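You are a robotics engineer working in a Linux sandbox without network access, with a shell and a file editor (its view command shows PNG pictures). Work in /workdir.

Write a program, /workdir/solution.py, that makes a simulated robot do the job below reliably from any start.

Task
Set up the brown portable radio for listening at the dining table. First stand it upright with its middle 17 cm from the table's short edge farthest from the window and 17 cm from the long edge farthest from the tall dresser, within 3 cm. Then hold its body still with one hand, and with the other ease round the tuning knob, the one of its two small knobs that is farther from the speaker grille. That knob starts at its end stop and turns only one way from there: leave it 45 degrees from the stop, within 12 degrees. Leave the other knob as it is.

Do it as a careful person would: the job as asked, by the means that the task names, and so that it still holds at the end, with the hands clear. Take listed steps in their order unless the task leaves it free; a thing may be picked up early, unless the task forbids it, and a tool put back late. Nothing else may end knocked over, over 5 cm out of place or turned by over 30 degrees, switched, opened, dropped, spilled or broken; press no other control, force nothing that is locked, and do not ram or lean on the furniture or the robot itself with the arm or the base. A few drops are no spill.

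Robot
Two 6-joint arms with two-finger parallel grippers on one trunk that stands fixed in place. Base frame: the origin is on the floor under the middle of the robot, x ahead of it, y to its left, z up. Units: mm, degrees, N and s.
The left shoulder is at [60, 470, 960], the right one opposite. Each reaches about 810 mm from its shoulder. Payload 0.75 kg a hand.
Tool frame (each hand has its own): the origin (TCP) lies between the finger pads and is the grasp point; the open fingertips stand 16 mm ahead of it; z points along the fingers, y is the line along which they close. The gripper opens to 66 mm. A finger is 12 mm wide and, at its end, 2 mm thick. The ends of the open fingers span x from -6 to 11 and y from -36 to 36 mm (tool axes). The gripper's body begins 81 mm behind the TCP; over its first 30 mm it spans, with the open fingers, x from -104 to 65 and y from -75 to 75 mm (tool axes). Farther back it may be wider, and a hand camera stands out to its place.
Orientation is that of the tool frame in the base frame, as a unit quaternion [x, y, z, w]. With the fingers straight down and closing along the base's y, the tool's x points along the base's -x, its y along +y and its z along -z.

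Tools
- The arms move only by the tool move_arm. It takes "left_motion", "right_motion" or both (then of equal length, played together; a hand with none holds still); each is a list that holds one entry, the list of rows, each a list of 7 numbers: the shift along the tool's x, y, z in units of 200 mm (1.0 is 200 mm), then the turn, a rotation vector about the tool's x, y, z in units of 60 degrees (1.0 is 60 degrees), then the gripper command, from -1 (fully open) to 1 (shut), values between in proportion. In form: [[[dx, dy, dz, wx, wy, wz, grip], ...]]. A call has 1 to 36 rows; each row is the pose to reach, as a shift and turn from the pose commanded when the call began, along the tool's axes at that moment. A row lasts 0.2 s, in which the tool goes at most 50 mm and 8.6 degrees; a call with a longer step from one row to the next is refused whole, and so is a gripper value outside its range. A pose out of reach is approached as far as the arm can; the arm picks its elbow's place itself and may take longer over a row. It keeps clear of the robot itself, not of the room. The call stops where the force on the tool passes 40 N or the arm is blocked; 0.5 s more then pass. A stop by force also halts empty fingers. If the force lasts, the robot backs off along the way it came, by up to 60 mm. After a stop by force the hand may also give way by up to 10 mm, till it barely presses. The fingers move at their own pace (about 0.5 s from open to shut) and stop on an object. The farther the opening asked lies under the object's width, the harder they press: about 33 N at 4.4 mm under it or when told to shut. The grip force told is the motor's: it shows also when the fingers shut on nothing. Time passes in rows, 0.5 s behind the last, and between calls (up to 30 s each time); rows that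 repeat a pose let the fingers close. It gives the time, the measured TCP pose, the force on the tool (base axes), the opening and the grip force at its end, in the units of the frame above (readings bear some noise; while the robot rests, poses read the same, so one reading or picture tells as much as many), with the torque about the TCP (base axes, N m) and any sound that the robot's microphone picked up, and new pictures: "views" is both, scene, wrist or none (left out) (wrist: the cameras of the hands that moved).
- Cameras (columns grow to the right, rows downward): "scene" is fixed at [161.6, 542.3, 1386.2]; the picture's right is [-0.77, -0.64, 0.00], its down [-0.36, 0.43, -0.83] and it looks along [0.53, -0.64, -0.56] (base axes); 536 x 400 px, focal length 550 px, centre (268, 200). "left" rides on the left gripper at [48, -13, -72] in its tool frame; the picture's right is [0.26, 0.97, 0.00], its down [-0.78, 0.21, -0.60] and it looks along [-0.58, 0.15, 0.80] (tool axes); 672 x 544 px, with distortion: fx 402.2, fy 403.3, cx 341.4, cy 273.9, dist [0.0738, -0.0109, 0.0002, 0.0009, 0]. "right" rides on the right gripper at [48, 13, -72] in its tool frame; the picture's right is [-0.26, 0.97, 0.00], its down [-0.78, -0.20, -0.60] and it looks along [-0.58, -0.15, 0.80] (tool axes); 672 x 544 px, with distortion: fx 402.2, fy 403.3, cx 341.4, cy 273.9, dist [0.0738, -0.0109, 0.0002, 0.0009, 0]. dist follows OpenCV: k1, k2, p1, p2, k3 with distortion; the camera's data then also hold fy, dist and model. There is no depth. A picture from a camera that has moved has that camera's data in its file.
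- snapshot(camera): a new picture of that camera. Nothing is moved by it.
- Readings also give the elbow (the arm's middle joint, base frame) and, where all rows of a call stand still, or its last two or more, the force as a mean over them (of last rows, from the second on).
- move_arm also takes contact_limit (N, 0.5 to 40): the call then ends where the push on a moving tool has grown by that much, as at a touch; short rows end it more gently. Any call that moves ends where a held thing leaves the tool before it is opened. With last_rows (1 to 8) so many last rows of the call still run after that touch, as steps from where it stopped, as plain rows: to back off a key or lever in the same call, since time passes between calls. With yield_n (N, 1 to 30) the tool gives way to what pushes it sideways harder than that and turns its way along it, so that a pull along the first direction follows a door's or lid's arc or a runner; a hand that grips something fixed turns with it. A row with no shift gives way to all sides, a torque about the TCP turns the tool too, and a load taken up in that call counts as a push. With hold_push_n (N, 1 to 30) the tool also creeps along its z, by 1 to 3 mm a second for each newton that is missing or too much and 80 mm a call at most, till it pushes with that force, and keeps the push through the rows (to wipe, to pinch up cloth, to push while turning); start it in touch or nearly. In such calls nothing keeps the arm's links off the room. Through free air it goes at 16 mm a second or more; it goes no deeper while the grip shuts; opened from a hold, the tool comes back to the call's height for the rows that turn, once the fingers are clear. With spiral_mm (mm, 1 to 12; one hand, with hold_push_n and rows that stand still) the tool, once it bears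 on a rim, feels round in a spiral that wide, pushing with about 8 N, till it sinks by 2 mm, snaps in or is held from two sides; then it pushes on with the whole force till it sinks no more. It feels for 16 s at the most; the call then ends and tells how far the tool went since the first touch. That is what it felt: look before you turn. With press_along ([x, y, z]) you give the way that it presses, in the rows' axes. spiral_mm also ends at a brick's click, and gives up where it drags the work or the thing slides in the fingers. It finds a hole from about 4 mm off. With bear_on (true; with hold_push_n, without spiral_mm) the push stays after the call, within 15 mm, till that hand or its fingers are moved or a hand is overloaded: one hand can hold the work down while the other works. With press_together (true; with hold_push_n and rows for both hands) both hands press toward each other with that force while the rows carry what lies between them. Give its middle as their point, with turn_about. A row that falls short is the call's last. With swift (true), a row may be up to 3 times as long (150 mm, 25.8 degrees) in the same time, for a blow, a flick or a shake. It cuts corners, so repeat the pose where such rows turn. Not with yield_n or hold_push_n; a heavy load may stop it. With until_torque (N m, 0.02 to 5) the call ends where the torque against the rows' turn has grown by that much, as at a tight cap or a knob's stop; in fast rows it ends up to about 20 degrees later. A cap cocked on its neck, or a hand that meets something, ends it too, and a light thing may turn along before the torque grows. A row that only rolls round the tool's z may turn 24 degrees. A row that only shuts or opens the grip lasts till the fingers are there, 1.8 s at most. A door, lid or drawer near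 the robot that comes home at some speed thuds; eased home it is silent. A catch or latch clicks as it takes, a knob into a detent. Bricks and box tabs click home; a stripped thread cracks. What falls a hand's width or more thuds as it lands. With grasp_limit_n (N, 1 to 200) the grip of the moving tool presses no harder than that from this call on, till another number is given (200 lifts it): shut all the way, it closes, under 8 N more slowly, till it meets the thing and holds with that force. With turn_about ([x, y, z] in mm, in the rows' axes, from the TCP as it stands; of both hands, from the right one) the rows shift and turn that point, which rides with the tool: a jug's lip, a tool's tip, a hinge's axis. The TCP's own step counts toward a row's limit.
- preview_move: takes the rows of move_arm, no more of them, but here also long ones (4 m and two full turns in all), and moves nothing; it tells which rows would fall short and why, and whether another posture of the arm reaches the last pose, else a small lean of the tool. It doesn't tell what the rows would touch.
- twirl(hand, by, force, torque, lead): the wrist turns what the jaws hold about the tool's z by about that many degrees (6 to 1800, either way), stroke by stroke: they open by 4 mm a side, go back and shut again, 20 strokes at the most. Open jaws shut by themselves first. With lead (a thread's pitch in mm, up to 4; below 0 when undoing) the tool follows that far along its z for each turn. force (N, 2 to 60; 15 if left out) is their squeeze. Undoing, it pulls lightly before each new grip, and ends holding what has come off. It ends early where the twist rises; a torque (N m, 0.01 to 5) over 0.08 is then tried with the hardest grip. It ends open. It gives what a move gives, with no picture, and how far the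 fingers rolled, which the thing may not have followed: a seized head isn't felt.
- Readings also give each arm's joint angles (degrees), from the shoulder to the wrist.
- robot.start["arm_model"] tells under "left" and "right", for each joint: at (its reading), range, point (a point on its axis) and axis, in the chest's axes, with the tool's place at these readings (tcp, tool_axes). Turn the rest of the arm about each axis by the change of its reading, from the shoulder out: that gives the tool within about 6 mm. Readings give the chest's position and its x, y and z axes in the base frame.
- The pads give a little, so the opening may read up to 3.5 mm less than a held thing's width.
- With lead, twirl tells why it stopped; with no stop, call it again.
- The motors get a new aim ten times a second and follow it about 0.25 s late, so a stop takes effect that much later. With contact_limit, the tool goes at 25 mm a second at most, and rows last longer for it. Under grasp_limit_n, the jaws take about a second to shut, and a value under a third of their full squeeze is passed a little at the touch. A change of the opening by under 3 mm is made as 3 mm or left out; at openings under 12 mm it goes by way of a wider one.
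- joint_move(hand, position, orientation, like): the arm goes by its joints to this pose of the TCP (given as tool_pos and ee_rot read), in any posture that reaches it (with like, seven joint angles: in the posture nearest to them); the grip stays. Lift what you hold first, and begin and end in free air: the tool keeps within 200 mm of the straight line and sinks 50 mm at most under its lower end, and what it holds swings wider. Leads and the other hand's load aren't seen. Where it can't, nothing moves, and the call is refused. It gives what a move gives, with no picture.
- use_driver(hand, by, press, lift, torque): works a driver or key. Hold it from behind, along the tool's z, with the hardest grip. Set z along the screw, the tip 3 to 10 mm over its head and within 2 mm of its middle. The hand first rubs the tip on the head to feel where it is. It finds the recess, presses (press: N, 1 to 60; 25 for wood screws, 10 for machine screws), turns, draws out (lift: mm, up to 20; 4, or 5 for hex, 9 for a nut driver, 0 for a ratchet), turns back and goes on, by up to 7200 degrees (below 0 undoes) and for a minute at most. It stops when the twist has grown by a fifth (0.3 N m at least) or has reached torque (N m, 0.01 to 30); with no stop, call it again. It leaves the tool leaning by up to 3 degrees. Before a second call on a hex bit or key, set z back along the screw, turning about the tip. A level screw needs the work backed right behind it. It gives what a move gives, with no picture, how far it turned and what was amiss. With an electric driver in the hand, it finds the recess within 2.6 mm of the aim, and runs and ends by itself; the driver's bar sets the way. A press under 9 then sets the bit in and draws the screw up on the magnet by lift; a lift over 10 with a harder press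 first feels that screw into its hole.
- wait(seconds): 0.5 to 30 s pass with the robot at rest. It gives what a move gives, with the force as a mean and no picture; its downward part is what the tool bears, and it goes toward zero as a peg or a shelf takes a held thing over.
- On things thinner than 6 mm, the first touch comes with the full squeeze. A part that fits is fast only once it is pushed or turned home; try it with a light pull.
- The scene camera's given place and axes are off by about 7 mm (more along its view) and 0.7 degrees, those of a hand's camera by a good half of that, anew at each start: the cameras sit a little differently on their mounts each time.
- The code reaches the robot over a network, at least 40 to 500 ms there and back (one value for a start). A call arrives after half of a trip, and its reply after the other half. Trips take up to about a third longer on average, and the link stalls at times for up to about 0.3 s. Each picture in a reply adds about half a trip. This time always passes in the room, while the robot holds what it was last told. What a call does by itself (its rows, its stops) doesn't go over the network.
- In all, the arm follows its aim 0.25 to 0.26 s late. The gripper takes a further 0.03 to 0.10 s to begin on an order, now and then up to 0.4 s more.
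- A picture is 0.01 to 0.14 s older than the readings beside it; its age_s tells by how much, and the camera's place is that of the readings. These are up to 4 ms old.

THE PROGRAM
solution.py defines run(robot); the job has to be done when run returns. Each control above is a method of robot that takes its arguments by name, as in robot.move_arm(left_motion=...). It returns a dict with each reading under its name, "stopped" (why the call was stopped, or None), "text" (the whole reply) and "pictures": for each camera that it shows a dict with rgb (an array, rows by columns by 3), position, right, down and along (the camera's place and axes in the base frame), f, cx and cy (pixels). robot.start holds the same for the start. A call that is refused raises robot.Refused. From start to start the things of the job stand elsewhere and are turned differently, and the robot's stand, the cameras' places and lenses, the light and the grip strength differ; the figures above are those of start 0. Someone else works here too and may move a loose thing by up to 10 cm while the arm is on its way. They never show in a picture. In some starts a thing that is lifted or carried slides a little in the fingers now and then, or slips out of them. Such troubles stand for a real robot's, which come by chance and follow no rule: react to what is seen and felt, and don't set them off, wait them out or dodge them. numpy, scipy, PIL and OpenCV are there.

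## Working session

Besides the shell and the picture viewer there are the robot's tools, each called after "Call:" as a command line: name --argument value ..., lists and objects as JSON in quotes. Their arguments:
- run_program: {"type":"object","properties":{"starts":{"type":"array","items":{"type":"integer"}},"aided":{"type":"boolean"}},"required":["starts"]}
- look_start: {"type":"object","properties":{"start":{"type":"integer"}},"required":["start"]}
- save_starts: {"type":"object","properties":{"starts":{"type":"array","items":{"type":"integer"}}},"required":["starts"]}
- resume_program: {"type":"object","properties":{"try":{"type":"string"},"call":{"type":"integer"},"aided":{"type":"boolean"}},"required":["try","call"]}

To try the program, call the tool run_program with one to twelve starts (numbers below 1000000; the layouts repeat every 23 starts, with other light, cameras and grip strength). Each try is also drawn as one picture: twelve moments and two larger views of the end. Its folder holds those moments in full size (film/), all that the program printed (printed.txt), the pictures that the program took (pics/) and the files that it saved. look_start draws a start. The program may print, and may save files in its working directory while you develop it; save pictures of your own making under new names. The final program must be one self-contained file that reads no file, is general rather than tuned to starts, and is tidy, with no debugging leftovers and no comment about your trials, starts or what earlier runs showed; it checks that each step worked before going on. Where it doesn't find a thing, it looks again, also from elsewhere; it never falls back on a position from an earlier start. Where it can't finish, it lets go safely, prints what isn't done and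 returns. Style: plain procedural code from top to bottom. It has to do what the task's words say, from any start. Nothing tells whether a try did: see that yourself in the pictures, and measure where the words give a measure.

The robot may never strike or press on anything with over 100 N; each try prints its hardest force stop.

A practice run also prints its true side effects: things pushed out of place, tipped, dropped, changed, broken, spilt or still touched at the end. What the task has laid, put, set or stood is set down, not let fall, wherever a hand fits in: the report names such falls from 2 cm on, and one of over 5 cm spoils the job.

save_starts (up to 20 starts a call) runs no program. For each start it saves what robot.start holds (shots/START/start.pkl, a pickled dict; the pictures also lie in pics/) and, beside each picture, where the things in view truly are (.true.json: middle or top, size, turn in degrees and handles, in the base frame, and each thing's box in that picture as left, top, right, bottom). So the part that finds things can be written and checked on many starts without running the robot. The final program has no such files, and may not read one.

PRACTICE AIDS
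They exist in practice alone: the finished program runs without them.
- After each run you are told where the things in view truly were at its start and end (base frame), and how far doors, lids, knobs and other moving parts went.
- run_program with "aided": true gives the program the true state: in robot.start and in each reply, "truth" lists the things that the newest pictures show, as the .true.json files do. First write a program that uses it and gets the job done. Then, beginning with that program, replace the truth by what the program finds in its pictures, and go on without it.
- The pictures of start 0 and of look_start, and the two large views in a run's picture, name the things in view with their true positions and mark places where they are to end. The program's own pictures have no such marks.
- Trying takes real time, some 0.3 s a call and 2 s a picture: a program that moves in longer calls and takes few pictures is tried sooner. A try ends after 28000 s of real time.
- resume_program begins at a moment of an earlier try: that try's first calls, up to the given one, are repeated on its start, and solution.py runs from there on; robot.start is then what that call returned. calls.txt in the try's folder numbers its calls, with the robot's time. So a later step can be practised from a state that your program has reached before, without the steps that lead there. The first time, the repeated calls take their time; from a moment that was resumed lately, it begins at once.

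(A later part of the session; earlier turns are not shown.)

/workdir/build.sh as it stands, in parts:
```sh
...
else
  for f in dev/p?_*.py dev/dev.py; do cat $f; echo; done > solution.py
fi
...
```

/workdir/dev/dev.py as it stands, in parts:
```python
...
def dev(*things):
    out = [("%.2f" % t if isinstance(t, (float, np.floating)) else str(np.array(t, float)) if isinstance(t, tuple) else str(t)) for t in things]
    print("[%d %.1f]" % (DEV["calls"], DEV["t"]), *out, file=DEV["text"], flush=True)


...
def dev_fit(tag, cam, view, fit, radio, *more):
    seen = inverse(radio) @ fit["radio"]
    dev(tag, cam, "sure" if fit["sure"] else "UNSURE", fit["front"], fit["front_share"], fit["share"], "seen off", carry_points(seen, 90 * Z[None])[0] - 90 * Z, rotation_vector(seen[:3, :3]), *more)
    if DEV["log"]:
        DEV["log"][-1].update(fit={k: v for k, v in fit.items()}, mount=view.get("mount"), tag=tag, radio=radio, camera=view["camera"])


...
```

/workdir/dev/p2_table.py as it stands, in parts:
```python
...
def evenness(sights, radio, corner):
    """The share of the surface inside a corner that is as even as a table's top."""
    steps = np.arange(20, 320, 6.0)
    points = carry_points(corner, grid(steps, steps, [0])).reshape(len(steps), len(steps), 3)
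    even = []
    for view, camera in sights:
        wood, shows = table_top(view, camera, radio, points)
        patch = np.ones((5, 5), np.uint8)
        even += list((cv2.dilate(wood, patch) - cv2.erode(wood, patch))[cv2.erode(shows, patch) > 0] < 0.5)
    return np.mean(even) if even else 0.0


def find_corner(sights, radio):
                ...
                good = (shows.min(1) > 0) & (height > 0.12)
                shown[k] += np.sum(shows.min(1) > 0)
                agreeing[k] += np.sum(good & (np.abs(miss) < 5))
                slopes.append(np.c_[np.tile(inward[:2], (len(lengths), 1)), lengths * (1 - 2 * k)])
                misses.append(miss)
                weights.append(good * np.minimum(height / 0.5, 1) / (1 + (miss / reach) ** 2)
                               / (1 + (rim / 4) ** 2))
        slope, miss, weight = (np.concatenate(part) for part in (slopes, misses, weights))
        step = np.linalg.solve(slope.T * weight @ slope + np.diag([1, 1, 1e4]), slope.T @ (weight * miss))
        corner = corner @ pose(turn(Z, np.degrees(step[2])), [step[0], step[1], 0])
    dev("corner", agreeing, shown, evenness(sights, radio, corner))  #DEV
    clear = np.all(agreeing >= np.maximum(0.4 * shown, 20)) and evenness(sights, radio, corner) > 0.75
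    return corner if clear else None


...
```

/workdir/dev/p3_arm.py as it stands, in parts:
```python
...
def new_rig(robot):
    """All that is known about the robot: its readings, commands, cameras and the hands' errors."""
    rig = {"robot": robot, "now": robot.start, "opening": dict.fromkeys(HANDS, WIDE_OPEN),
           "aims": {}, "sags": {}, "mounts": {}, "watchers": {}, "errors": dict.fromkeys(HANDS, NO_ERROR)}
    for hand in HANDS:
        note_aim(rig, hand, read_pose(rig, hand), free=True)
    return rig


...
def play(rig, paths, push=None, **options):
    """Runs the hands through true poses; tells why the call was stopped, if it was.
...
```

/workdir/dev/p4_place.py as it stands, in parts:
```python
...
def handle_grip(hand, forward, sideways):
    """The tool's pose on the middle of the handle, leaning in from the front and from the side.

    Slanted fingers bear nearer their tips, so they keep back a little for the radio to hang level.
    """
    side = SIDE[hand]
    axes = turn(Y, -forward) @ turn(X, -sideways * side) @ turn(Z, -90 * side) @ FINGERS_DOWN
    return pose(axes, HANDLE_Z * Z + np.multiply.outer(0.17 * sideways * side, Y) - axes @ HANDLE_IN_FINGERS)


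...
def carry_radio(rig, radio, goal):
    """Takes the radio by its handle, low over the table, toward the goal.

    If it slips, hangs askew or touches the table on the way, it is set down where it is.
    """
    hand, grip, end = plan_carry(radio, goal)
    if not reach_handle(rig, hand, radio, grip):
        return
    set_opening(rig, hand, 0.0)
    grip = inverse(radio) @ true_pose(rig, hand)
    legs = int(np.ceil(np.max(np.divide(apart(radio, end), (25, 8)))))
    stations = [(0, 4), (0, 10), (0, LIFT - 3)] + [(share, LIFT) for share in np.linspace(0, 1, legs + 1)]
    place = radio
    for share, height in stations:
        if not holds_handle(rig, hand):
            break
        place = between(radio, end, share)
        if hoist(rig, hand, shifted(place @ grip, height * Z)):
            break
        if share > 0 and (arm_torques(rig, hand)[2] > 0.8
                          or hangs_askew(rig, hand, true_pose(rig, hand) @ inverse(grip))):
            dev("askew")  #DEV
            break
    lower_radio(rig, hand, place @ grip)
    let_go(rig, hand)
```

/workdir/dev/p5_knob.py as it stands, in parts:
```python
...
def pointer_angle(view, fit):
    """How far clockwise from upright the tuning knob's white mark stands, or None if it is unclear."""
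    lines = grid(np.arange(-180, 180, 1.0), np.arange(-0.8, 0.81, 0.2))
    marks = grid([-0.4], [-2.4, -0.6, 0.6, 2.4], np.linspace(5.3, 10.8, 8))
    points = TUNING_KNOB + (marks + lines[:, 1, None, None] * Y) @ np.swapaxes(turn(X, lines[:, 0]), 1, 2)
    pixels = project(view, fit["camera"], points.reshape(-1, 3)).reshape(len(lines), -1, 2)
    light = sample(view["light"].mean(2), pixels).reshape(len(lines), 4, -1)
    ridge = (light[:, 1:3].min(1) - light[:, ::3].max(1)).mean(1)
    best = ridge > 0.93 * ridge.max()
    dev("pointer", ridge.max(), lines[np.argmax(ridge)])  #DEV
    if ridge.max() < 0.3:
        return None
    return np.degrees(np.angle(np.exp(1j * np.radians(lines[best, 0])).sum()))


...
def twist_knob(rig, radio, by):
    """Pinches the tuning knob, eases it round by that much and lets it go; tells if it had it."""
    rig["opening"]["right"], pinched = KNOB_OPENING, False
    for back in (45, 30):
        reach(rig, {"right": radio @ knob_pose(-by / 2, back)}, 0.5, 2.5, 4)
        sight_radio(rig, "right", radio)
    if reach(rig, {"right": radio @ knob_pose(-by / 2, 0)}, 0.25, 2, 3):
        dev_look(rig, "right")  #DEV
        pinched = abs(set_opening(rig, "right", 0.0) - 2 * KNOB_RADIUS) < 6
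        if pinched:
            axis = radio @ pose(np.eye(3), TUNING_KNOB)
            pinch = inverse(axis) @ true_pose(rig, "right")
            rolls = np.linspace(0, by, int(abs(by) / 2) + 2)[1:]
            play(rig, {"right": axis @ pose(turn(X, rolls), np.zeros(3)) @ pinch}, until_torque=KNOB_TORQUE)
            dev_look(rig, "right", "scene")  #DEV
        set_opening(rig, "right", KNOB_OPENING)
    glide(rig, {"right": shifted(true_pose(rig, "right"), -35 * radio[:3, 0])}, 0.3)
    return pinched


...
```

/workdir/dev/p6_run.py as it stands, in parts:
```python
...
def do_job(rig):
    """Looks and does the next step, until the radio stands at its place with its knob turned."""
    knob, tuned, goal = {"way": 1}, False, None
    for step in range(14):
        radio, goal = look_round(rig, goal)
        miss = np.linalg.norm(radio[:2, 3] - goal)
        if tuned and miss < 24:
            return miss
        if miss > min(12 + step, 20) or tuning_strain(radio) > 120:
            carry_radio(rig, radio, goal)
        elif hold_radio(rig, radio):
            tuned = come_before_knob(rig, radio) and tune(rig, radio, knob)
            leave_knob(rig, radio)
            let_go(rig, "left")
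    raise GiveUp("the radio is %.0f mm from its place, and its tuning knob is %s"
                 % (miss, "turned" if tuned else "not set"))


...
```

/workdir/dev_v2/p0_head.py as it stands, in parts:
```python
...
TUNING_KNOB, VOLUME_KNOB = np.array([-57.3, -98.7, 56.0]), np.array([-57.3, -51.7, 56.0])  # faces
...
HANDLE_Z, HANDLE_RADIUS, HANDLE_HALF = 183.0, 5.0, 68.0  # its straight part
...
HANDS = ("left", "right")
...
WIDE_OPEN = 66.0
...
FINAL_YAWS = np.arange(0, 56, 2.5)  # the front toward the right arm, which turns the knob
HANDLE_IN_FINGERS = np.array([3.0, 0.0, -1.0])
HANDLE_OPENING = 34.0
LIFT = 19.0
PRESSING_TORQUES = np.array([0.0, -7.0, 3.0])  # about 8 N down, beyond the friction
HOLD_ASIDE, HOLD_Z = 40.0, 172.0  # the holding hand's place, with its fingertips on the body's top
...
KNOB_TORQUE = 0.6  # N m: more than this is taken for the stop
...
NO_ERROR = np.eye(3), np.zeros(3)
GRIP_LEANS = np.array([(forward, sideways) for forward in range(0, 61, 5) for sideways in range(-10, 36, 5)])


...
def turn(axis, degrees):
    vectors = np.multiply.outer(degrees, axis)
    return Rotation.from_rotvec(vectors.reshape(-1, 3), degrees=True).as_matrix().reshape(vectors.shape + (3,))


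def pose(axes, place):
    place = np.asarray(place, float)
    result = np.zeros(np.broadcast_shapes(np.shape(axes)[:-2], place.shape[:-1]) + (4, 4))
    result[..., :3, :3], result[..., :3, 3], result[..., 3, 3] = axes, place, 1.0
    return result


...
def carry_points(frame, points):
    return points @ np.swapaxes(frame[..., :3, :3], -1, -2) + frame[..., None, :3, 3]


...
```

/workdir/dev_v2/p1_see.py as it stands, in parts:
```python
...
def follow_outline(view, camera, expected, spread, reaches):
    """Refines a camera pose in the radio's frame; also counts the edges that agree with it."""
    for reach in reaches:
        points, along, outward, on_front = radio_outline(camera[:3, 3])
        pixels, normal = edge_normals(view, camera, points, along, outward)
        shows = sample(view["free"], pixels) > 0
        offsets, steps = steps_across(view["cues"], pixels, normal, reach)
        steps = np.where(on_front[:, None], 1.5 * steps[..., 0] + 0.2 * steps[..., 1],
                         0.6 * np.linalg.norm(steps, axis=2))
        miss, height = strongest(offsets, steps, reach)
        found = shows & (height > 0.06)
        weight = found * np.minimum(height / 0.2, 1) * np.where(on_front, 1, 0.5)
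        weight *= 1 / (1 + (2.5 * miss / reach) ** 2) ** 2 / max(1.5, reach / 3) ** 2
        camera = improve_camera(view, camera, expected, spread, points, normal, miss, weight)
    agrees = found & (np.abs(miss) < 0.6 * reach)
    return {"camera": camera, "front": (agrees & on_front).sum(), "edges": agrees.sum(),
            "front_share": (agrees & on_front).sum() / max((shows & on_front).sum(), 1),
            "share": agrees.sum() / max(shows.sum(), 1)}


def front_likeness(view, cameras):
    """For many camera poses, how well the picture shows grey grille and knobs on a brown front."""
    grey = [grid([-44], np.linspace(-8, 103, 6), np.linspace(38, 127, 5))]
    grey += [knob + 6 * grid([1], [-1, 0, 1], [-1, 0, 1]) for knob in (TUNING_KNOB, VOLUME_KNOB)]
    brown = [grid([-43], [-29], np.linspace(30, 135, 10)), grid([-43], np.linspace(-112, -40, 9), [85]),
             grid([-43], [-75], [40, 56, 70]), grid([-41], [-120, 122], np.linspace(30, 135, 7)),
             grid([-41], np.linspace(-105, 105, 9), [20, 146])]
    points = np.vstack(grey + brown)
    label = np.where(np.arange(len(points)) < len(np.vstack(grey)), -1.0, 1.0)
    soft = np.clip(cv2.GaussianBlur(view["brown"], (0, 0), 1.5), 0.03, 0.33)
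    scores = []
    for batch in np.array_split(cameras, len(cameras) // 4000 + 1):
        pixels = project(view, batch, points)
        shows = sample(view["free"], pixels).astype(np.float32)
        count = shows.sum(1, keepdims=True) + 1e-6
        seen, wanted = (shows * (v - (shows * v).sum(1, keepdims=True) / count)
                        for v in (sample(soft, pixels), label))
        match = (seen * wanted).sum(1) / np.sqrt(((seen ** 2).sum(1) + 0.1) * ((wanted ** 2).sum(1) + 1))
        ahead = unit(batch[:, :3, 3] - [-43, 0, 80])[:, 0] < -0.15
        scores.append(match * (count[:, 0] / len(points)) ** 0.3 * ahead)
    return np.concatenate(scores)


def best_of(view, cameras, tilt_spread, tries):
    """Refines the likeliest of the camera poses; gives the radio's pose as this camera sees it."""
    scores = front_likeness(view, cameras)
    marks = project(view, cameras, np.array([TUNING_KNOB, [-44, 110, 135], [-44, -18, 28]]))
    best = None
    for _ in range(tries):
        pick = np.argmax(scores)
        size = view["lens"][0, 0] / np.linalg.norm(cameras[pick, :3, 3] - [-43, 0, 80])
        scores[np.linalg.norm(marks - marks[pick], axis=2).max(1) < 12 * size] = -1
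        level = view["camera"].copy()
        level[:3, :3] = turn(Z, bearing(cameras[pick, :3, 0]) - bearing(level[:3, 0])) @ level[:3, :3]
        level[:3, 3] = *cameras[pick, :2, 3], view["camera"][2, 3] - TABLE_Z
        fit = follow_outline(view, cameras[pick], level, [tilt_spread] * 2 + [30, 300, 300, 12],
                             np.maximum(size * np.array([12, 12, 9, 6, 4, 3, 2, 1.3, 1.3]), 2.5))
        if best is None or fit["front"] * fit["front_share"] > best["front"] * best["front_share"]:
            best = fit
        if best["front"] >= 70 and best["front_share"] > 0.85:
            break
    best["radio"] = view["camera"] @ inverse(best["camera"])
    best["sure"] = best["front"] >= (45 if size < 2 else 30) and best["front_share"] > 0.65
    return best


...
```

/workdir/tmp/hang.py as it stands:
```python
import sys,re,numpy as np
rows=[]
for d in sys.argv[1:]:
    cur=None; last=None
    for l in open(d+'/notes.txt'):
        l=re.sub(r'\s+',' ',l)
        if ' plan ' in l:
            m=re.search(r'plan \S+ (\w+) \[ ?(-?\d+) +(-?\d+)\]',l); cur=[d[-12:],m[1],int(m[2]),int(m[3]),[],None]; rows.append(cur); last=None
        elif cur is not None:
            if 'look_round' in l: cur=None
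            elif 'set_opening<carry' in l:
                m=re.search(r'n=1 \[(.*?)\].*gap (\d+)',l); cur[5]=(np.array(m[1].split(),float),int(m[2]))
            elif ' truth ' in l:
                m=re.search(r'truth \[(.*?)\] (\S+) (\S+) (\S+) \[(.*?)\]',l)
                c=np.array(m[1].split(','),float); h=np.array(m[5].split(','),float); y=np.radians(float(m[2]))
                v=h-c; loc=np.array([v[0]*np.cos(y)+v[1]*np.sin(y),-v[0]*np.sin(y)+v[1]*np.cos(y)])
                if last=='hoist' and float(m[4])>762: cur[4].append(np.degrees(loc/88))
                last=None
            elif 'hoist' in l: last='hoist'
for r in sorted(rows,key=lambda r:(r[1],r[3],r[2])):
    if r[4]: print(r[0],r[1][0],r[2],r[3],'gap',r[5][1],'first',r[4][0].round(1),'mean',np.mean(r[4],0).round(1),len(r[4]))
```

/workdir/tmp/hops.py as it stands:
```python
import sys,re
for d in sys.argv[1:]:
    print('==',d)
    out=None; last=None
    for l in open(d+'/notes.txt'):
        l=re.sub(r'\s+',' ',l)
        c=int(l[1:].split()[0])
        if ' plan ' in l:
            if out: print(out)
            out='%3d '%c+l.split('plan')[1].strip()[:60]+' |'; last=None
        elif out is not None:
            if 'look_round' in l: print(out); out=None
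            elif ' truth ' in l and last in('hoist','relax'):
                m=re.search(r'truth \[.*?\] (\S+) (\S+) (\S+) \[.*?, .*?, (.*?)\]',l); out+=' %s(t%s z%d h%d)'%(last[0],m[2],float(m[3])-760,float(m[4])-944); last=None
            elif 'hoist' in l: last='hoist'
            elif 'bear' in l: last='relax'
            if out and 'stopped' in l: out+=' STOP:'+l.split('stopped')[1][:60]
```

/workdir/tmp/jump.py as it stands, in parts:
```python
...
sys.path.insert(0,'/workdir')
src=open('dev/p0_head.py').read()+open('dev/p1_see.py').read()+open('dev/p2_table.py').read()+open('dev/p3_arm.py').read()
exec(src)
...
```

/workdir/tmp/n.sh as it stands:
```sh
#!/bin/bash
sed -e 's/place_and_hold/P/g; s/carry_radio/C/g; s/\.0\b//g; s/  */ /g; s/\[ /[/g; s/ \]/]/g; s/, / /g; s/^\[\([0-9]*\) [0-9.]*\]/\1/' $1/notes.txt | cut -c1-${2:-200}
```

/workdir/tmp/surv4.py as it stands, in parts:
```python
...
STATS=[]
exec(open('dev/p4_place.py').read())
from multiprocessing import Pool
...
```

```bash
cd /workdir && python3 tmp/hops.py runs/018_* | cut -c1-260; for d in runs/018_*; do echo == $d; tmp/n.sh $d 160 | grep -E "survey|refused|corner|askew|hold |search.*UNSURE|sight.*UNSURE|turned|stopped" ; done | cut -c1-130
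```

```text
== runs/018_start107
  7 117.17 left [60 10] [519.8 -56.9] -20.00 | h(t1 z19 h20) h(t1 z20 h21) h(t1 z20 h21) h(t0 z19 h19) r(t0 z0 h0)
 42 60.13 right [ 0 35] [ 459.4 -137.1] 32.50 | STOP: in row 8 (right hand): the held thing left the tool; the co h(t0 z0 h0)
 65 97.95 right [10 35] [ 457.9 -137.7] 50.00 | h(t5 z12 h24) h(t5 z12 h23) h(t5 z7 h18) h(t6 z5 h18) h(t6 z6 h19) h(t6 z5 h19) h(t6 z6 h19) STOP: in row 8 (right hand): the held thing left the tool; the co h(t0 z0 h0)
114 67.45 right [ 35 -10] [ 457.9 -137.7] 17.50 | h(t1 z20 h22) h(t1 z20 h23) h(t1 z17 h20) h(t1 z16 h19) r(t4 z-1 h6)
== runs/018_start115
  7 74.50 left [50 20] [491.7 113. ] 55.00 | h(t1 z17 h21) h(t2 z18 h22) h(t2 z19 h22) h(t2 z19 h23) h(t2 z16 h20) h(t2 z16 h20) h(t3 z18 h24) r(t2 z-1 h3)
== runs/018_start116
  7 61.73 right [50 -5] [456.8 72.7] 42.50 | h(t0 z21 h22) h(t1 z21 h23) h(t1 z18 h19) h(t0 z17 h17) h(t1 z18 h19) h(t1 z19 h20) h(t1 z17 h19) r(t0 z0 h1)
== runs/018_start117
  7 92.72 right [45 35] [452.5 74.8] 40.00 | h(t3 z18 h24) h(t4 z18 h27) h(t3 z14 h21) h(t3 z11 h17) h(t3 z11 h18) h(t3 z11 h18) h(t4 z12 h20) h(t4 z13 h22) r(t2 z-1 h1)
== runs/018_start118
  7 36.15 left [ 0 35] [487.1 112.2] 32.50 | h(t4 z19 h23) h(t5 z17 h23) h(t4 z14 h18) h(t5 z13 h18) h(t5 z14 h18) r(t5 z-1 h2)
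== runs/018_start120
  7 46.90 right [50 10] [449. 78.3] 27.50 | h(t2 z18 h24) h(t2 z11 h16) h(t2 z11 h15) h(t3 z11 h17) h(t2 z12 h18) r(t2 z0 h1)
== runs/018_start121
  7 102.18 right [50 35] [519.1 60.1] 20.00 | h(t2 z15 h20) h(t3 z16 h22) h(t3 z12 h19) h(t6 z0 h12) r(t5 z-2 h9)
 42 33.64 left [ 0 35] [463.5 -0.6] 25.00 | h(t1 z17 h19) h(t1 z21 h24) h(t2 z20 h24) h(t1 z19 h23) r(t0 z0 h0)
== runs/018_start122
  7 55.42 left [50 5] [456.9 78.5] 32.50 | h(t1 z21 h22) h(t1 z22 h23) h(t1 z22 h23) h(t1 z17 h19) h(t2 z17 h20) r(t1 z0 h1)
== runs/018_start126
  7 92.64 left [55 25] [505.7 54.6] 45.00 | h(t1 z17 h18) h(t1 z20 h22) h(t1 z18 h20) h(t1 z18 h20) h(t1 z16 h18) h(t2 z11 h16) r(t0 z0 h1)
 49 40.86 left [20 25] [498.8 35.9] 17.50 | h(t4 z13 h23) h(t5 z13 h25) h(t4 z10 h20) r(t3 z-1 h6)
 83 42.56 left [35 20] [499. 51.1] 27.50 | h(t1 z23 h25) h(t1 z22 h25) r(t0 z0 h1)
== runs/018_start128
  7 82.66 left [45 25] [470.2 -63.4] 0.00 | h(t1 z19 h22) h(t2 z19 h23) h(t1 z14 h17) h(t1 z14 h16) h(t1 z18 h20) h(t2 z18 h22) r(t1 z0 h1)
== runs/018_start130
  7 115.76 left [55 10] [526.5 -47.3] -20.00 | h(t0 z24 h25) h(t0 z19 h20) h(t0 z17 h17) h(t0 z17 h18) r(t1 z0 h0)
 45 64.43 right [10 35] [ 463.2 -131.6] 40.00 | h(t8 z4 h20) h(t8 z3 h20) h(t8 z3 h19) h(t8 z3 h20) h(t8 z3 h20) h(t9 z2 h19) h(t9 z1 h20) h(t9 z0 h19) r(t6 z-2 h10)
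 92 39.57 right [15 -5] [ 454.9 -118.6] 20.00 | h(t3 z17 h20) h(t3 z18 h20) h(t2 z18 h20) h(t2 z18 h20) r(t2 z0 h1)
== runs/018_start132
  7 54.81 left [45 10] [528.2 146.4] 42.50 | h(t2 z15 h20) h(t3 z16 h22) h(t1 z17 h20) h(t2 z17 h21) h(t2 z17 h21) h(t2 z17 h22) r(t2 z-1 h4)
== runs/018_start107
7 corner [40. 102.] [40. 102.] 1.00
7 survey [573.1 23.5] 0.02 goal [459.8 -136.9] off [113.3 160.5]
42 corner [40. 89.] [40. 109.] 1.00
42 survey [521.4 -55.9] -20.41 goal [459.4 -137.1] off [62. 81.2]
56 hoist r n=7 [520. -61. 980.] err [3.4 3.9 13.4] 2.2 tau [-0.5 -0.3 -0.] F2 lead [0. 0. 0.] sag [0.2 0.1 0.] gap 0 q [33 37 58 2
65 corner [40. 90.] [40. 109.] 1.00
65 survey [535.9 -41.7] -17.38 goal [457.9 -137.7] off [77.9 96.]
93 hoist r n=6 [474. -123. 975.] err [1.1 2.4 12.] 1.6 tau [-0.2 0.2 -0.] F1 lead [0. 0. 0.] sag [0.1 -0.1 0.] gap 0 q [26 39 54 4
102 search left UNSURE 43 0.34 0.28 seen off [813.4 -307. 742.7] [-0. 1.1 -74.]
102 corner [19. 25.] [90. 87.] 0.44
102 goal refused None
106 search left UNSURE 33 0.38 0.34 seen off [351. 66.7 750.6] [-1. 2.2 -46.4]
106 corner [15. 50.] [15. 50.] 1.00
106 goal refused None
110 search scene UNSURE 41 0.32 0.31 seen off [475.3 -138.7 759.9] [-0.2 0.1 63.5]
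110 search left UNSURE 33 0.37 0.28 seen off [298.6 207.5 757.5] [0.1 1. 3.2]
110 corner [38. 18.] [38. 18.] 1.00
110 goal refused None
114 search left UNSURE 39 0.30 0.29 seen off [815.1 -305.5 741.8] [0.5 1.1 -73.9]
114 corner [37. 27.] [95. 80.] 0.32
114 goal refused None
114 survey [467.5 -104.4] 42.38 goal [457.9 -137.7] off [9.6 33.3]
148 corner [41. 110.] [41. 110.] 1.00
148 survey [468.1 -125.1] 19.39 goal [463.8 -131.7] off [4.3 6.6]
163 hold [-3.1 -4.8 -2.3] True
168 turned 0.00
182 turned 48.25
195 corner [42. 109.] [42. 110.] 1.00
195 survey [466.3 -122.] 19.52 goal [463.4 -127.5] off [2.9 5.5]
== runs/018_start115
7 corner [81. 77.] [106. 77.] 1.00
7 survey [604.9 62.8] 0.03 goal [491.7 113.] off [113.2 -50.2]
49 search left UNSURE 36 0.43 0.43 seen off [678. 91.4 758.5] [-1.5 1.4 46.6]
49 corner [55. 18.] [93. 56.] 0.63
49 goal refused None
53 corner [63. 65.] [70. 65.] 1.00
53 survey [493.8 112.7] 54.46 goal [491.8 108.2] off [2. 4.5]
66 hold [0.6 -2.9 -4.4] True
71 turned 0.00
87 turned 46.49
100 search left UNSURE 41 0.49 0.41 seen off [658.9 103.8 750.] [2.2 -1. 49.8]
100 corner [58. 8.] [96. 10.] 0.99
100 goal refused None
104 corner [62. 66.] [69. 66.] 1.00
104 survey [493.9 112.2] 54.41 goal [491.9 107.8] off [1.9 4.4]
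== runs/018_start116
7 corner [69. 80.] [90. 87.] 1.00
7 survey [525.1 -64.9] -0.14 goal [456.8 72.7] off [68.4 -137.6]
48 search left UNSURE 32 0.25 0.31 seen off [670.5 36.7 757.2] [1.4 -1.1 45.5]
48 corner [82. 31.] [110. 35.] 1.00
48 survey [464.9 75.3] 42.97 goal [459.9 66.8] off [5. 8.4]
61 hold [-1.8 -2.1 -4.2] True
66 turned 0.00
81 turned 47.11
94 search left UNSURE 22 0.27 0.26 seen off [447.8 322.1 780.4] [1.3 -2.7 -41.5]
94 corner [92. 19.] [110. 23.] 1.00
94 goal refused None
98 corner [72. 58.] [72. 58.] 1.00
98 survey [462.8 77.6] 42.64 goal [458.5 75.9] off [4.3 1.8]
== runs/018_start117
7 corner [99. 83.] [110. 85.] 1.00
7 survey [600.4 -20.4] 0.38 goal [452.5 74.8] off [147.9 -95.2]
52 search scene UNSURE 45 0.35 0.31 seen off [634.1 -290.2 753.] [0.2 0.3 -72.4]
52 corner [110. 49.] [110. 51.] 1.00
52 survey [461.6 95.1] 41.02 goal [460.4 84.7] off [1.2 10.4]
65 hold [-1.2 -2.4 -0.6] True
70 turned 0.00
84 turned 48.50
97 search scene UNSURE 48 0.38 0.30 seen off [632.4 -286.8 756.4] [0. 0.2 -71.2]
97 corner [110. 49.] [110. 50.] 1.00
97 survey [463.4 94.4] 41.37 goal [460.7 84.] off [2.7 10.5]
== runs/018_start118
7 corner [86. 55.] [110. 55.] 1.00
7 survey [475.1 190.] -0.20 goal [487.1 112.2] off [-12. 77.8]
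44 corner [59. 63.] [110. 63.] 1.00
44 survey [499.7 111.3] 32.51 goal [494.4 110.4] off [5.3 0.9]
58 hold [0.5 2.3 -1.] True
63 turned 0.00
78 turned 46.98
91 corner [59. 58.] [110. 58.] 1.00
91 survey [495. 113.7] 32.41 goal [490.2 114.] off [4.9 -0.4]
== runs/018_start120
7 corner [73. 67.] [94. 75.] 1.00
7 survey [516.8 -7.9] 1.09 goal [449. 78.3] off [67.8 -86.2]
46 corner [106. 55.] [110. 58.] 1.00
46 survey [448.1 90.5] 30.86 goal [451.6 81.4] off [-3.5 9.]
59 hold [2.8 1.5 -2.3] True
64 turned 0.00
81 turned 46.51
94 corner [100. 54.] [110. 58.] 1.00
94 survey [450.9 88.1] 30.26 goal [452.1 80.3] off [-1.2 7.8]
== runs/018_start121
7 corner [104. 61.] [110. 64.] 1.00
7 survey [458. 110.3] 0.06 goal [459.1 0.1] off [-1.1 110.3]
42 corner [110. 84.] [110. 84.] 1.00
42 survey [526.4 74.5] 24.87 goal [463.5 -0.6] off [62.9 75.]
79 search scene UNSURE 18 0.29 0.22 seen off [291. 197.8 764.] [-0. -0.1 -45.]
79 corner [110. 70.] [110. 70.] 1.00
79 survey [454.1 4.4] 24.88 goal [457.3 7.2] off [-3.2 -2.8]
94 hold [-0.8 -0.6 -1.6] True
99 turned 0.00
113 turned 47.12
126 search scene UNSURE 20 0.32 0.28 seen off [295.2 198.2 759.6] [-0.1 0.1 -45.3]
126 corner [110. 67.] [110. 68.] 1.00
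126 survey [457.3 1.4] 24.85 goal [459.7 3.8] off [-2.4 -2.4]
== runs/018_start122
7 corner [63. 82.] [74. 84.] 1.00
7 survey [459.1 -13.3] 0.27 goal [456.9 78.5] off [2.2 -91.8]
45 corner [110. 43.] [110. 46.] 1.00
45 survey [461.6 82.7] 31.66 goal [459.6 83.7] off [2. -1.1]
59 hold [-3.6 -1.3 -5.4] True
64 turned 0.00
80 turned 48.34
93 corner [110. 46.] [110. 47.] 1.00
93 survey [463. 81.7] 31.58 goal [460.4 82.] off [2.6 -0.3]
== runs/018_start126
7 corner [89. 91.] [110. 98.] 1.00
7 survey [599.3 15.2] 0.61 goal [505.7 54.6] off [93.5 -39.3]
49 search left UNSURE 33 0.44 0.29 seen off [349.4 264.6 762.2] [-0.6 -2.2 -41.6]
49 corner [91. 24.] [97. 27.] 1.00
49 survey [486.6 49.] 41.48 goal [498.8 35.9] off [-12.2 13.1]
83 corner [86. 79.] [110. 79.] 1.00
83 survey [516.5 45.8] 17.26 goal [499. 51.1] off [17.5 -5.3]
115 corner [72. 65.] [110. 65.] 1.00
115 survey [506. 46.5] 26.81 goal [502.6 47.3] off [3.4 -0.7]
130 hold [-1.7 -2.1 -1.6] True
135 turned 0.00
149 sight right UNSURE 44 0.90 0.87 seen off [0.3 2.8 6.5] [0.8 -1.4 1.1] [3.8 1.9]
151 sight right UNSURE 43 0.88 0.87 seen off [1.7 3.4 7.1] [0.6 -1.2 1.1] [5.2 1.7]
153 turned 46.23
166 corner [89. 67.] [108. 67.] 1.00
166 survey [507.3 46.9] 26.30 goal [501.9 48.1] off [5.5 -1.2]
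== runs/018_start128
7 corner [80. 85.] [88. 110.] 1.00
7 survey [567.3 15.8] 0.20 goal [470.2 -83.4] off [97.1 99.2]
47 corner [67. 85.] [67. 85.] 0.97
47 survey [450.1 -51.6] -0.52 goal [456.6 -62.8] off [-6.5 11.2]
60 hold [3.4 0.4 -6.6] True
65 turned 0.00
81 turned 46.82
94 corner [66. 84.] [66. 84.] 0.97
94 survey [452.9 -52.4] -0.87 goal [460.4 -62.2] off [-7.5 9.8]
== runs/018_start130
7 corner [33. 79.] [33. 102.] 1.00
7 survey [581.3 32.6] -0.45 goal [466.5 -127.3] off [114.8 159.9]
45 corner [34. 97.] [34. 109.] 1.00
45 survey [523.1 -46.] -19.20 goal [463.2 -131.6] off [59.9 85.6]
88 search left UNSURE 45 0.35 0.31 seen off [799.7 -302. 743.9] [1.6 0.9 -73.1]
88 corner [46. 16.] [55. 31.] 1.00
88 goal refused None
92 search left UNSURE 36 0.34 0.29 seen off [826.4 134.4 741.9] [-0.5 1.2 -6.5]
92 corner [46. 39.] [66. 52.] 0.93
92 survey [454.8 -97.9] 44.79 goal [454.9 -118.6] off [-0.1 20.6]
127 corner [22. 108.] [22. 109.] 1.00
127 survey [466.5 -118.8] 17.99 goal [472.8 -118.2] off [-6.3 -0.6]
140 hold [-4.4 -5.9 0.1] True
145 turned 0.00
159 turned 47.60
172 corner [25. 110.] [25. 110.] 1.00
172 survey [462.9 -124.7] 16.09 goal [468.9 -124.4] off [-6. -0.3]
== runs/018_start132
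7 corner [33. 90.] [70. 90.] 1.00
7 survey [528.5 32.4] 0.34 goal [528.2 146.4] off [0.3 -114.]
46 corner [55. 62.] [106. 62.] 1.00
46 survey [536.8 145.4] 41.43 goal [528.4 148.4] off [8.4 -2.9]
59 hold [0.1 -0.4 -2.9] True
64 turned 0.00
78 turned 46.84
91 corner [55. 63.] [108. 63.] 1.00
91 survey [538.2 144.5] 41.29 goal [529.4 147.7] off [8.8 -3.2]
```

```bash
cd /workdir && cat >> tmp/hang.py <<'E'
A=np.array([[r[2],r[3],(1 if r[1]=='left' else -1),r[4][0][1]*(1 if r[1]=='left' else -1),np.mean(r[4],0)[1]*(1 if r[1]=='left' else -1),np.mean(r[4],0)[0]] for r in rows if r[4]])
for lo,hi in ((-10,0),(5,10),(15,25),(30,35)):
    for sd in (1,-1):
        s=(A[:,1]>=lo)&(A[:,1]<=hi)&(A[:,2]==sd)
        if s.any(): print('BIN',lo,hi,sd,s.sum(),A[s,3:].mean(0).round(1),A[s,3:].std(0).round(1))
E
python3 tmp/hang.py runs/015_* runs/016_* runs/017_* runs/018_* | grep -E "BIN| 35 | 30 | 25 gap"; grep -hE " (sight|search|watch) " runs/01[4-8]_*/notes.txt | awk '{k=$3" "$5; f=$6; s=$7; if ($5=="UNSURE" && s>0.5) print k,f,s; else if ($5=="sure" && f*s<36) print k,f,s}' | sort | uniq -c | sort -k2,3 -k5n | awk '{printf "%s %s %s %s; ", $2,$3,$4,$5}'
```

```text
017_start102 l 30 10 gap 9 first [0.7 0.6] mean [1.6 0.5] 9
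018_start126 l 35 20 gap 10 first [0.2 0.6] mean [0.3 1.3] 2
/016_start21 l 0 25 gap 12 first [-0.6  1.3] mean [-0.9  1.2] 6
017_start100 l 0 25 gap 7 first [2.2 3.1] mean [2.2 3.1] 1
018_start126 l 20 25 gap 8 first [1.9 4.2] mean [1.6 4.3] 3
018_start128 l 45 25 gap 9 first [-0.   1.3] mean [-0.   1.1] 6
018_start126 l 55 25 gap 10 first [-1.3  0.2] mean [-1.1 -0.3] 6
s/015_start8 l 0 30 gap 12 first [-2.1 -2.5] mean [-1.4 -3.3] 6
s/016_start8 l 0 30 gap 12 first [-0.8 -1.9] mean [-1.3 -3.1] 6
s/015_start3 l 0 35 gap 11 first [-3.9  0.5] mean [-4.5  0.6] 4
s/015_start6 l 0 35 gap 12 first [-0.3  0.9] mean [0. 1.] 4
018_start118 l 0 35 gap 11 first [-3.8  1.1] mean [-4.4  1. ] 5
018_start121 l 0 35 gap 11 first [0.9 0.3] mean [0.3 1.1] 4
/015_start13 l 25 35 gap 12 first [0. 0.] mean [-0.3  0. ] 5
017_start105 l 25 35 gap 10 first [-1.3  4.6] mean [-1.2  4.9] 6
017_start104 l 30 35 gap 12 first [-1.3  0.7] mean [-1.2  1.2] 5
018_start107 r 35 -10 gap 10 first [ 0.1 -0.9] mean [ 0.3 -1.1] 4
017_start107 r 10 35 gap 10 first [ 0.2 -4. ] mean [ 0.7 -4.5] 10
018_start107 r 10 35 gap 10 first [-0.3 -5.4] mean [ 0.5 -5.6] 7
018_start130 r 10 35 gap 11 first [-0.1 -8.1] mean [-0.7 -7.9] 5
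017_start107 r 15 35 gap 12 first [-0.8 -3.2] mean [-1.1 -3.5] 11
s/015_start2 r 45 35 gap 9 first [ 0.3 -3.3] mean [-0.1 -3.6] 8
018_start117 r 45 35 gap 10 first [-1.6 -2.5] mean [-0.8 -3.1] 8
s/015_start6 r 50 35 gap 9 first [0. 0.] mean [ 0.1 -0.9] 4
018_start121 r 50 35 gap 10 first [ 0.4 -2. ] mean [-0.  -2.9] 3
BIN -10 0 1 2 [-0.9 -0.8 -1.1] [0.4 0.4 0.8]
BIN -10 0 -1 3 [ 0.5  0.5 -0.7] [0.4 0.4 1.2]
BIN 5 10 1 14 [ 0.9  0.7 -0.1] [0.8 0.9 1. ]
BIN 5 10 -1 6 [ 1.9  2.1 -0.2] [1.6 1.4 0.7]
BIN 15 25 1 14 [ 1.1  1.  -0.4] [1.2 1.4 1.1]
BIN 15 25 -1 2 [0.4 1.4 0. ] [0.4 0.5 0.1]
BIN 30 35 1 9 [ 0.4  0.4 -1.6] [1.9 2.3 1.7]
BIN 30 35 -1 8 [ 3.5  4.  -0.2] [2.2 1.9 0.6]
search UNSURE 67 0.52; search UNSURE 71 0.55; search UNSURE 74 0.58; search UNSURE 76 0.59; search UNSURE 77 0.60; search UNSURE 78 0.61; search UNSURE 79 0.62; search UNSURE 81 0.63; search UNSURE 82 0.64; search UNSURE 35 0.85; search UNSURE 35 0.88; search UNSURE 36 1.00; search UNSURE 44 1.00; sight UNSURE 43 0.78; sight UNSURE 44 0.80; sight UNSURE 43 0.88; sight UNSURE 44 0.90; sight UNSURE 37 1.00; sight sure 38 0.78; sight sure 40 0.78; sight sure 40 0.85; sight sure 41 0.85; watch UNSURE 65 0.51; watch UNSURE 68 0.53; watch UNSURE 64 0.54; watch UNSURE 69 0.54; watch UNSURE 70 0.55; watch UNSURE 71 0.55; watch UNSURE 72 0.56; watch UNSURE 73 0.57; watch UNSURE 74 0.58; watch UNSURE 71 0.59; watch UNSURE 77 0.60; watch UNSURE 71 0.61; watch UNSURE 78 0.61; watch UNSURE 79 0.62; watch UNSURE 81 0.63; 
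```

```bash
cd /workdir && python3 - <<'E'
def sub(p,a,b):
    s=open(p).read(); assert a in s,(p,a); open(p,'w').write(s.replace(a,b))
sub('dev/p1_see.py','(45 if size < 2 else 30)','(45 if size < 1.5 else 30)')
sub('dev/p0_head.py','HANDLE_OPENING = 34.0\n','HANDLE_OPENING = 34.0\nKEEP_BACK = {"left": 0.19, "right": 0.3}  # mm along the handle for each degree of sideways lean\n')
sub('dev/p4_place.py','''    return pose(axes, HANDLE_Z * Z + np.multiply.outer(0.17 * sideways * side, Y) - axes @ HANDLE_IN_FINGERS)
''','''    on_handle = HANDLE_Z * Z + np.multiply.outer(KEEP_BACK[hand] * sideways * side, Y)
    return pose(axes, on_handle - axes @ HANDLE_IN_FINGERS)
''')
sub('dev/p6_run.py','min(12 + step, 20)','12 + step / 2')
E
./build.sh final && awk 'length>104 {print FILENAME":"FNR": "length}' solution.py; python3 - <<'E'
import ast,re
s=open('/workdir/solution.py').read(); t=ast.parse(s)
names=[n.name for n in t.body if isinstance(n,(ast.FunctionDef,ast.ClassDef))]
for n in t.body:
    if isinstance(n,ast.Assign):
        for x in ast.walk(n.targets[0]):
            if isinstance(x,ast.Name): names.append(x.id)
print([n for n in names if len(re.findall(r'\b'+n+r'\b',s))<2])
print([k for k in re.findall(r'"(\w+)":',s) if len(re.findall('"'+k+'"',s))<2])
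E
python3 -m pyflakes solution.py 2>&1 | head; grep -n "dev" solution.py
```

```text
1102 solution.py
solution.py:60: 109
solution.py:75: 111
solution.py:345: 105
solution.py:438: 107
solution.py:467: 106
solution.py:528: 106
solution.py:928: 106
solution.py:988: 106
solution.py:1036: 108
[]
['edges', 'share']
python3.13: No module named pyflakes
```

```bash
cd /workdir && python3 - <<'E'
def sub(p,a,b):
    s=open(p).read(); assert a in s,(p,a); open(p,'w').write(s.replace(a,b))
sub('dev/p1_see.py','''    agrees = found & (np.abs(miss) < 0.6 * reach)
    return {"camera": camera, "front": (agrees & on_front).sum(), "edges": agrees.sum(),
            "front_share": (agrees & on_front).sum() / max((shows & on_front).sum(), 1),
            "share": agrees.sum() / max(shows.sum(), 1)}
''','''    agreeing = np.sum(found & on_front & (np.abs(miss) < 0.6 * reach))
    return {"camera": camera, "edges": agreeing, "share": agreeing / max(np.sum(shows & on_front), 1)}
''')
sub('dev/p1_see.py','also counts the edges that agree with it','also counts the front\'s edges that agree')
s=open('dev/p1_see.py').read().replace('["front_share"]','["share"]').replace('["front"]','["edges"]'); open('dev/p1_see.py','w').write(s)
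sub('dev/dev.py','fit["front"], fit["front_share"], fit["share"]','fit["edges"], fit["share"]')
sub('dev/p0_head.py','''GRIP_LEANS = np.array([(forward, sideways) for forward in range(0, 61, 5) for sideways in range(-10, 36, 5)])
''','')
sub('dev/p0_head.py','HANDLE_IN_FINGERS =','GRIP_LEANS = np.array([(front, side) for front in range(0, 61, 5) for side in range(-10, 36, 5)])\nHANDLE_IN_FINGERS =')
sub('dev/p0_head.py','''    return Rotation.from_rotvec(vectors.reshape(-1, 3), degrees=True).as_matrix().reshape(vectors.shape + (3,))
''','''    matrices = Rotation.from_rotvec(vectors.reshape(-1, 3), degrees=True).as_matrix()
    return matrices.reshape(vectors.shape + (3,))
''')
sub('dev/p1_see.py','''        match = (seen * wanted).sum(1) / np.sqrt(((seen ** 2).sum(1) + 0.1) * ((wanted ** 2).sum(1) + 1))
''','''        spread = np.sqrt(((seen ** 2).sum(1) + 0.1) * ((wanted ** 2).sum(1) + 1))
        match = (seen * wanted).sum(1) / spread
''')
sub('dev/p2_table.py','''        even += list((cv2.dilate(wood, patch) - cv2.erode(wood, patch))[cv2.erode(shows, patch) > 0] < 0.5)
''','''        contrast = cv2.dilate(wood, patch) - cv2.erode(wood, patch)
        even += list(contrast[cv2.erode(shows, patch) > 0] < 0.5)
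''')
sub('dev/p2_table.py','''        step = np.linalg.solve(slope.T * weight @ slope + np.diag([1, 1, 1e4]), slope.T @ (weight * miss))
''','''        step = np.linalg.solve(slope.T * weight @ slope + np.diag([1, 1, 1e4]), slope.T * weight @ miss)
''')
sub('dev/p3_arm.py','''    rig = {"robot": robot, "now": robot.start, "opening": dict.fromkeys(HANDS, WIDE_OPEN),
           "aims": {}, "sags": {}, "mounts": {}, "watchers": {}, "errors": dict.fromkeys(HANDS, NO_ERROR)}
''','''    rig = {"robot": robot, "now": robot.start, "aims": {}, "sags": {}, "mounts": {}, "watchers": {},
           "opening": dict.fromkeys(HANDS, WIDE_OPEN), "errors": dict.fromkeys(HANDS, NO_ERROR)}
''')
sub('dev/p4_place.py','''    stations = [(0, 4), (0, 10), (0, LIFT - 3)] + [(share, LIFT) for share in np.linspace(0, 1, legs + 1)]
''','''    stations = [(0, 4), (0, 10), (0, LIFT - 3)] + [(leg / legs, LIFT) for leg in range(legs + 1)]
''')
sub('dev/p5_knob.py','''    points = TUNING_KNOB + (marks + lines[:, 1, None, None] * Y) @ np.swapaxes(turn(X, lines[:, 0]), 1, 2)
''','''    points = carry_points(pose(turn(X, lines[:, 0]), TUNING_KNOB), marks + lines[:, 1, None, None] * Y)
''')
sub('dev/p5_knob.py','''            rolls = np.linspace(0, by, int(abs(by) / 2) + 2)[1:]
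            play(rig, {"right": axis @ pose(turn(X, rolls), np.zeros(3)) @ pinch}, until_torque=KNOB_TORQUE)
''','''            rolls = pose(turn(X, np.linspace(0, by, int(abs(by) / 2) + 2)[1:]), np.zeros(3))
            play(rig, {"right": axis @ rolls @ pinch}, until_torque=KNOB_TORQUE)
''')
E
./build.sh final && awk 'length>104 {print FILENAME":"FNR": "length}' solution.py; sed -n '485,700p' solution.py
```

```text
1103 solution.py

def wrist(tool):
    return tool[..., :3, 3] - HAND_LENGTH * tool[..., :3, 2]


def from_wrist(axes, place):
    return pose(axes, place + HAND_LENGTH * axes[:, 2])


def arm_angles(hand, tool):
    """The arm's bearing, the upper arm's rise and the elbow's bend for a pose of the tool."""
    x, y, z = np.moveaxis(wrist(tool) - SHOULDER[hand], -1, 0)
    cosine = (x * x + y * y + z * z - UPPER_ARM ** 2 - FOREARM ** 2) / (2 * UPPER_ARM * FOREARM)
    bend = np.arccos(np.clip(cosine, -1, 1))
    rise = np.arctan2(z, np.hypot(x, y)) + np.arctan2(np.sin(bend), UPPER_ARM / FOREARM + np.cos(bend))
    return np.degrees(np.stack([np.arctan2(y, x), rise, bend], -1))


def forearm(hand, angles):
    """The pose of the forearm's end, with x along the forearm."""
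    upper = turn(Z, angles[..., 0]) @ turn(Y, -angles[..., 1])
    axes = upper @ turn(Y, angles[..., 2])
    return pose(axes, SHOULDER[hand] + UPPER_ARM * upper[..., 0] + FOREARM * axes[..., 0])


def wrist_angles(hand, tool):
    """How far the hand is bent down from the forearm, and how far that bend is rolled aside."""
    pointing = (inverse(forearm(hand, arm_angles(hand, tool))) @ tool)[..., :3, 2]
    return np.degrees([np.arccos(pointing[..., 0]), np.arctan2(pointing[..., 1], -pointing[..., 2])])


def strain(hand, tools):
    """How awkward poses are: the arm near full stretch, the hand in line with the forearm, or
    the forearm rolled far round."""
    elbow, (bend, roll) = arm_angles(hand, tools)[..., 2], wrist_angles(hand, tools)
    return ((np.maximum(58 - elbow, 0) ** 2 + np.maximum(27 - bend, 0) ** 2) / 4
            + np.maximum(np.abs(roll) - 50, 0))


# ---------------------------------------------------------------- moving the arms

def new_rig(robot):
    """All that is known about the robot: its readings, commands, cameras and the hands' errors."""
    rig = {"robot": robot, "now": robot.start, "aims": {}, "sags": {}, "mounts": {}, "watchers": {},
           "opening": dict.fromkeys(HANDS, WIDE_OPEN), "errors": dict.fromkeys(HANDS, NO_ERROR)}
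    for hand in HANDS:
        note_aim(rig, hand, read_pose(rig, hand), free=True)
    return rig


def read_pose(rig, hand):
    axes = Rotation.from_quat(rig["now"][hand + "_ee_rot"]).as_matrix()
    return pose(axes, rig["now"][hand + "_tool_pos"])


def true_pose(rig, hand):
    """Where the hand is, by its reading and the error that its last look has shown."""
    (lean, offset), reading = rig["errors"][hand], read_pose(rig, hand)
    return from_wrist(lean @ reading[:3, :3], wrist(reading) + offset)


def reading_for(rig, hand, tool):
    lean, offset = rig["errors"][hand]
    return from_wrist(lean.T @ tool[:3, :3], wrist(tool) - offset)


def lead_of(rig, hand):
    """By how much the command is ahead of each of the arm's three angles."""
    return arm_angles(hand, rig["aims"][hand]) - arm_angles(hand, read_pose(rig, hand))


def arm_torques(rig, hand):
    """With how many N m the motors drive each of the arm's three angles, friction included."""
    place, force = wrist(read_pose(rig, hand)), np.array(rig["now"][hand + "_ft_force"])
    across = unit(np.cross(place - SHOULDER[hand], Z))
    levers = place - [SHOULDER[hand], SHOULDER[hand], rig["now"][hand + "_elbow"]]
    return (np.cross(force, levers) * [Z, across, -across]).sum(1) / 1000


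def note_aim(rig, hand, aim, free):
    """Keeps the hand's command. A free hand also shows the sag: the leads that give no torque."""
    stopped = rig["now"].get("stopped")
    rig["aims"][hand] = read_pose(rig, hand) if stopped else aim
    if free or stopped:
        rig["sags"][hand] = lead_of(rig, hand) - arm_torques(rig, hand) / STIFFNESS


def moving_leads(rig, hand, tool):
    """The leads that overcome each joint's friction near that pose, upward and downward."""
    stretch = np.linalg.norm((wrist(tool) - SHOULDER[hand])[:2])
    upward, downward = rig["sags"][hand] + FRICTION * [1, 0.3 + stretch / 750, 1] / STIFFNESS
    return np.array([np.maximum(upward, lead_of(rig, hand)), np.minimum(downward, lead_of(rig, hand))])


def send(rig, aims, moving_freely=False, **options):
    """Commands each hand through its list of poses; tells why the call was stopped, if it was."""
    for hand, path in aims.items():
        steps = inverse(rig["aims"][hand]) @ np.array(path)
        grip = np.full(len(steps), 1 - 2 * rig["opening"][hand] / WIDE_OPEN)
        rows = np.c_[steps[:, :3, 3] / 200, rotation_vector(steps[:, :3, :3]) / 60, grip]
        options[hand + "_motion"] = [rows.round(6).tolist()]
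    rig["now"] = rig["robot"].move_arm(**options)
    for hand, path in aims.items():
        note_aim(rig, hand, path[-1], moving_freely and rig["opening"][hand] >= HANDLE_OPENING)
    return rig["now"]["stopped"]


def play(rig, paths, push=None, **options):
    """Runs the hands through true poses; tells why the call was stopped, if it was.

    Friction holds a joint until its command leads it far enough, so each joint is led the way
    that it has to go. Where a hand bears on something, push changes its leads instead.
    """
    aims = {}
    for hand, path in paths.items():
        tools = np.array([read_pose(rig, hand)] * 3 + [reading_for(rig, hand, tool) for tool in path])
        angles, leads, way = arm_angles(hand, tools), [lead_of(rig, hand)], np.zeros(3)
        for row in range(1, len(tools)):
            if push is None:
                ahead = angles[min(row + 4, len(tools) - 1)] - angles[row - 1]
                way = np.where(np.abs(ahead) > 0.15, np.sign(ahead), way)
                change = np.select([way > 0, way < 0], moving_leads(rig, hand, tools[row]) - leads[-1])
            else:
                change = np.divide(push, len(tools) - 1)
            leads.append(leads[-1] + np.clip(change, -1.1, 1.1))
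        forearms, on_forearm = forearm(hand, angles + leads), inverse(forearm(hand, angles)) @ tools
        twist = inverse(forearms[0]) @ rig["aims"][hand] @ inverse(on_forearm[0])
        aims[hand] = (forearms @ twist @ on_forearm)[1:]
    stopped = send(rig, aims, push is None, **options)
    return stopped


def glide(rig, goals, pace=1.0, push=None):
    """Moves the hands straight to their goals, with a soft start and end."""
    starts = {hand: true_pose(rig, hand) for hand in goals}
    rows = max(np.max(np.divide(apart(starts[hand], goals[hand]), (21, 4))) for hand in goals)
    shares = np.linspace(0, 1, max(int(np.ceil(rows / pace)), 2) + 1)[1:]
    shares -= np.sin(2 * np.pi * shares) / (4 * np.pi)
    for part in np.array_split(shares, len(shares) // 34 + 1):
        paths = {hand: [between(starts[hand], goals[hand], share) for share in part] for hand in goals}
        stopped = play(rig, paths, push)
        if stopped:
            return stopped
    return None


def reach(rig, goals, pace=1.0, within=10.0, tries=4):
    """Glides to the goals and corrects what is missing; tells whether the hands got there."""
    for _ in range(tries):
        if glide(rig, goals, pace):
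            return False
        if all(apart(true_pose(rig, hand), goal)[0] < within for hand, goal in goals.items()):
            return True
    return all(apart(true_pose(rig, hand), goal)[0] < within + 4 for hand, goal in goals.items())


def hoist(rig, hand, target, torque=HOLDING_TORQUE):
    """Moves a loaded hand like a crane: the shoulder only holds, and the elbow sets the height."""
    angles, wanted = arm_angles(hand, read_pose(rig, hand)), reading_for(rig, hand, target)
    height = wrist(wanted)[2] - SHOULDER[hand][2] - UPPER_ARM * np.sin(np.radians(angles[1]))
    angles[0] = arm_angles(hand, wanted)[0]
    angles[2] = angles[1] - np.degrees(np.arcsin(np.clip(height / FOREARM, -1, 1)))
    push = np.clip(0.8 * (torque - arm_torques(rig, hand)[1]) / STIFFNESS[1], -2, 2)
    target = shifted(target, forearm(hand, angles)[:3, 3] - wrist(wanted))
    return glide(rig, {hand: target}, 0.3, [0, push, 0])


def bear(rig, hand, torques):
    """Leans on what the hand touches with these torques; tells whether they were reached."""
    for tries_left in range(6, -1, -1):
        push = rig["sags"][hand] + torques / STIFFNESS - lead_of(rig, hand)
        if np.abs(push).max() < 0.3 or not tries_left:
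            return np.abs(push).max() < 1
        play(rig, {hand: [true_pose(rig, hand)] * 2}, np.clip(push, -1.5, 1.5))


def set_opening(rig, hand, opening, **options):
    rig["opening"][hand] = opening
    send(rig, {hand: [rig["aims"][hand]] * 2}, **options)
    return rig["now"][hand + "_finger_gap"]


def swing_to(rig, hand, tool, turned_over):
    """Goes by the joints, with the wrist turned over or not; tells whether that was possible."""
    reading = reading_for(rig, hand, tool)
    (swing, rise, elbow), (bend, roll) = arm_angles(hand, reading), wrist_angles(hand, reading)
    if turned_over:
        bend, roll = -bend, roll % 360 - 180
    like = np.array([-SIDE[hand] * swing, 90 - rise, 0, elbow, roll, bend, -roll]).tolist()
    orientation = Rotation.from_matrix(reading[:3, :3]).as_quat()
    try:
        rig["now"] = rig["robot"].joint_move(hand=hand, position=reading[:3, 3].tolist(),
                                             orientation=orientation.tolist(), like=like)
    except rig["robot"].Refused:
        return False
    note_aim(rig, hand, reading, free=True)
    return not rig["now"]["stopped"]


# ---------------------------------------------------------------- looking

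def take_view(rig, camera, far=False):
    """A new picture. Far views with open fingers also serve to find the camera's true mount."""
    view = make_view(rig["robot"].snapshot(camera=camera)["pictures"][camera])
    if camera in HANDS:
        tool, gap = read_pose(rig, camera), rig["now"][camera + "_finger_gap"]
        view["mount"] = learn_mount(rig, camera, view, inverse(tool) @ view["camera"],
                                    far and gap > WIDE_OPEN - 1)
        view["camera"] = true_pose(rig, camera) @ view["mount"]
        hide_fingers(view, view["mount"], gap)
    return view


def learn_mount(rig, hand, view, nominal, usable):
    known = rig["mounts"].setdefault(hand, {"mount": nominal, "quality": 0.0, "cues": []})
    if usable and (len(known["cues"]) < 2 or known["quality"] < 0.93):
```

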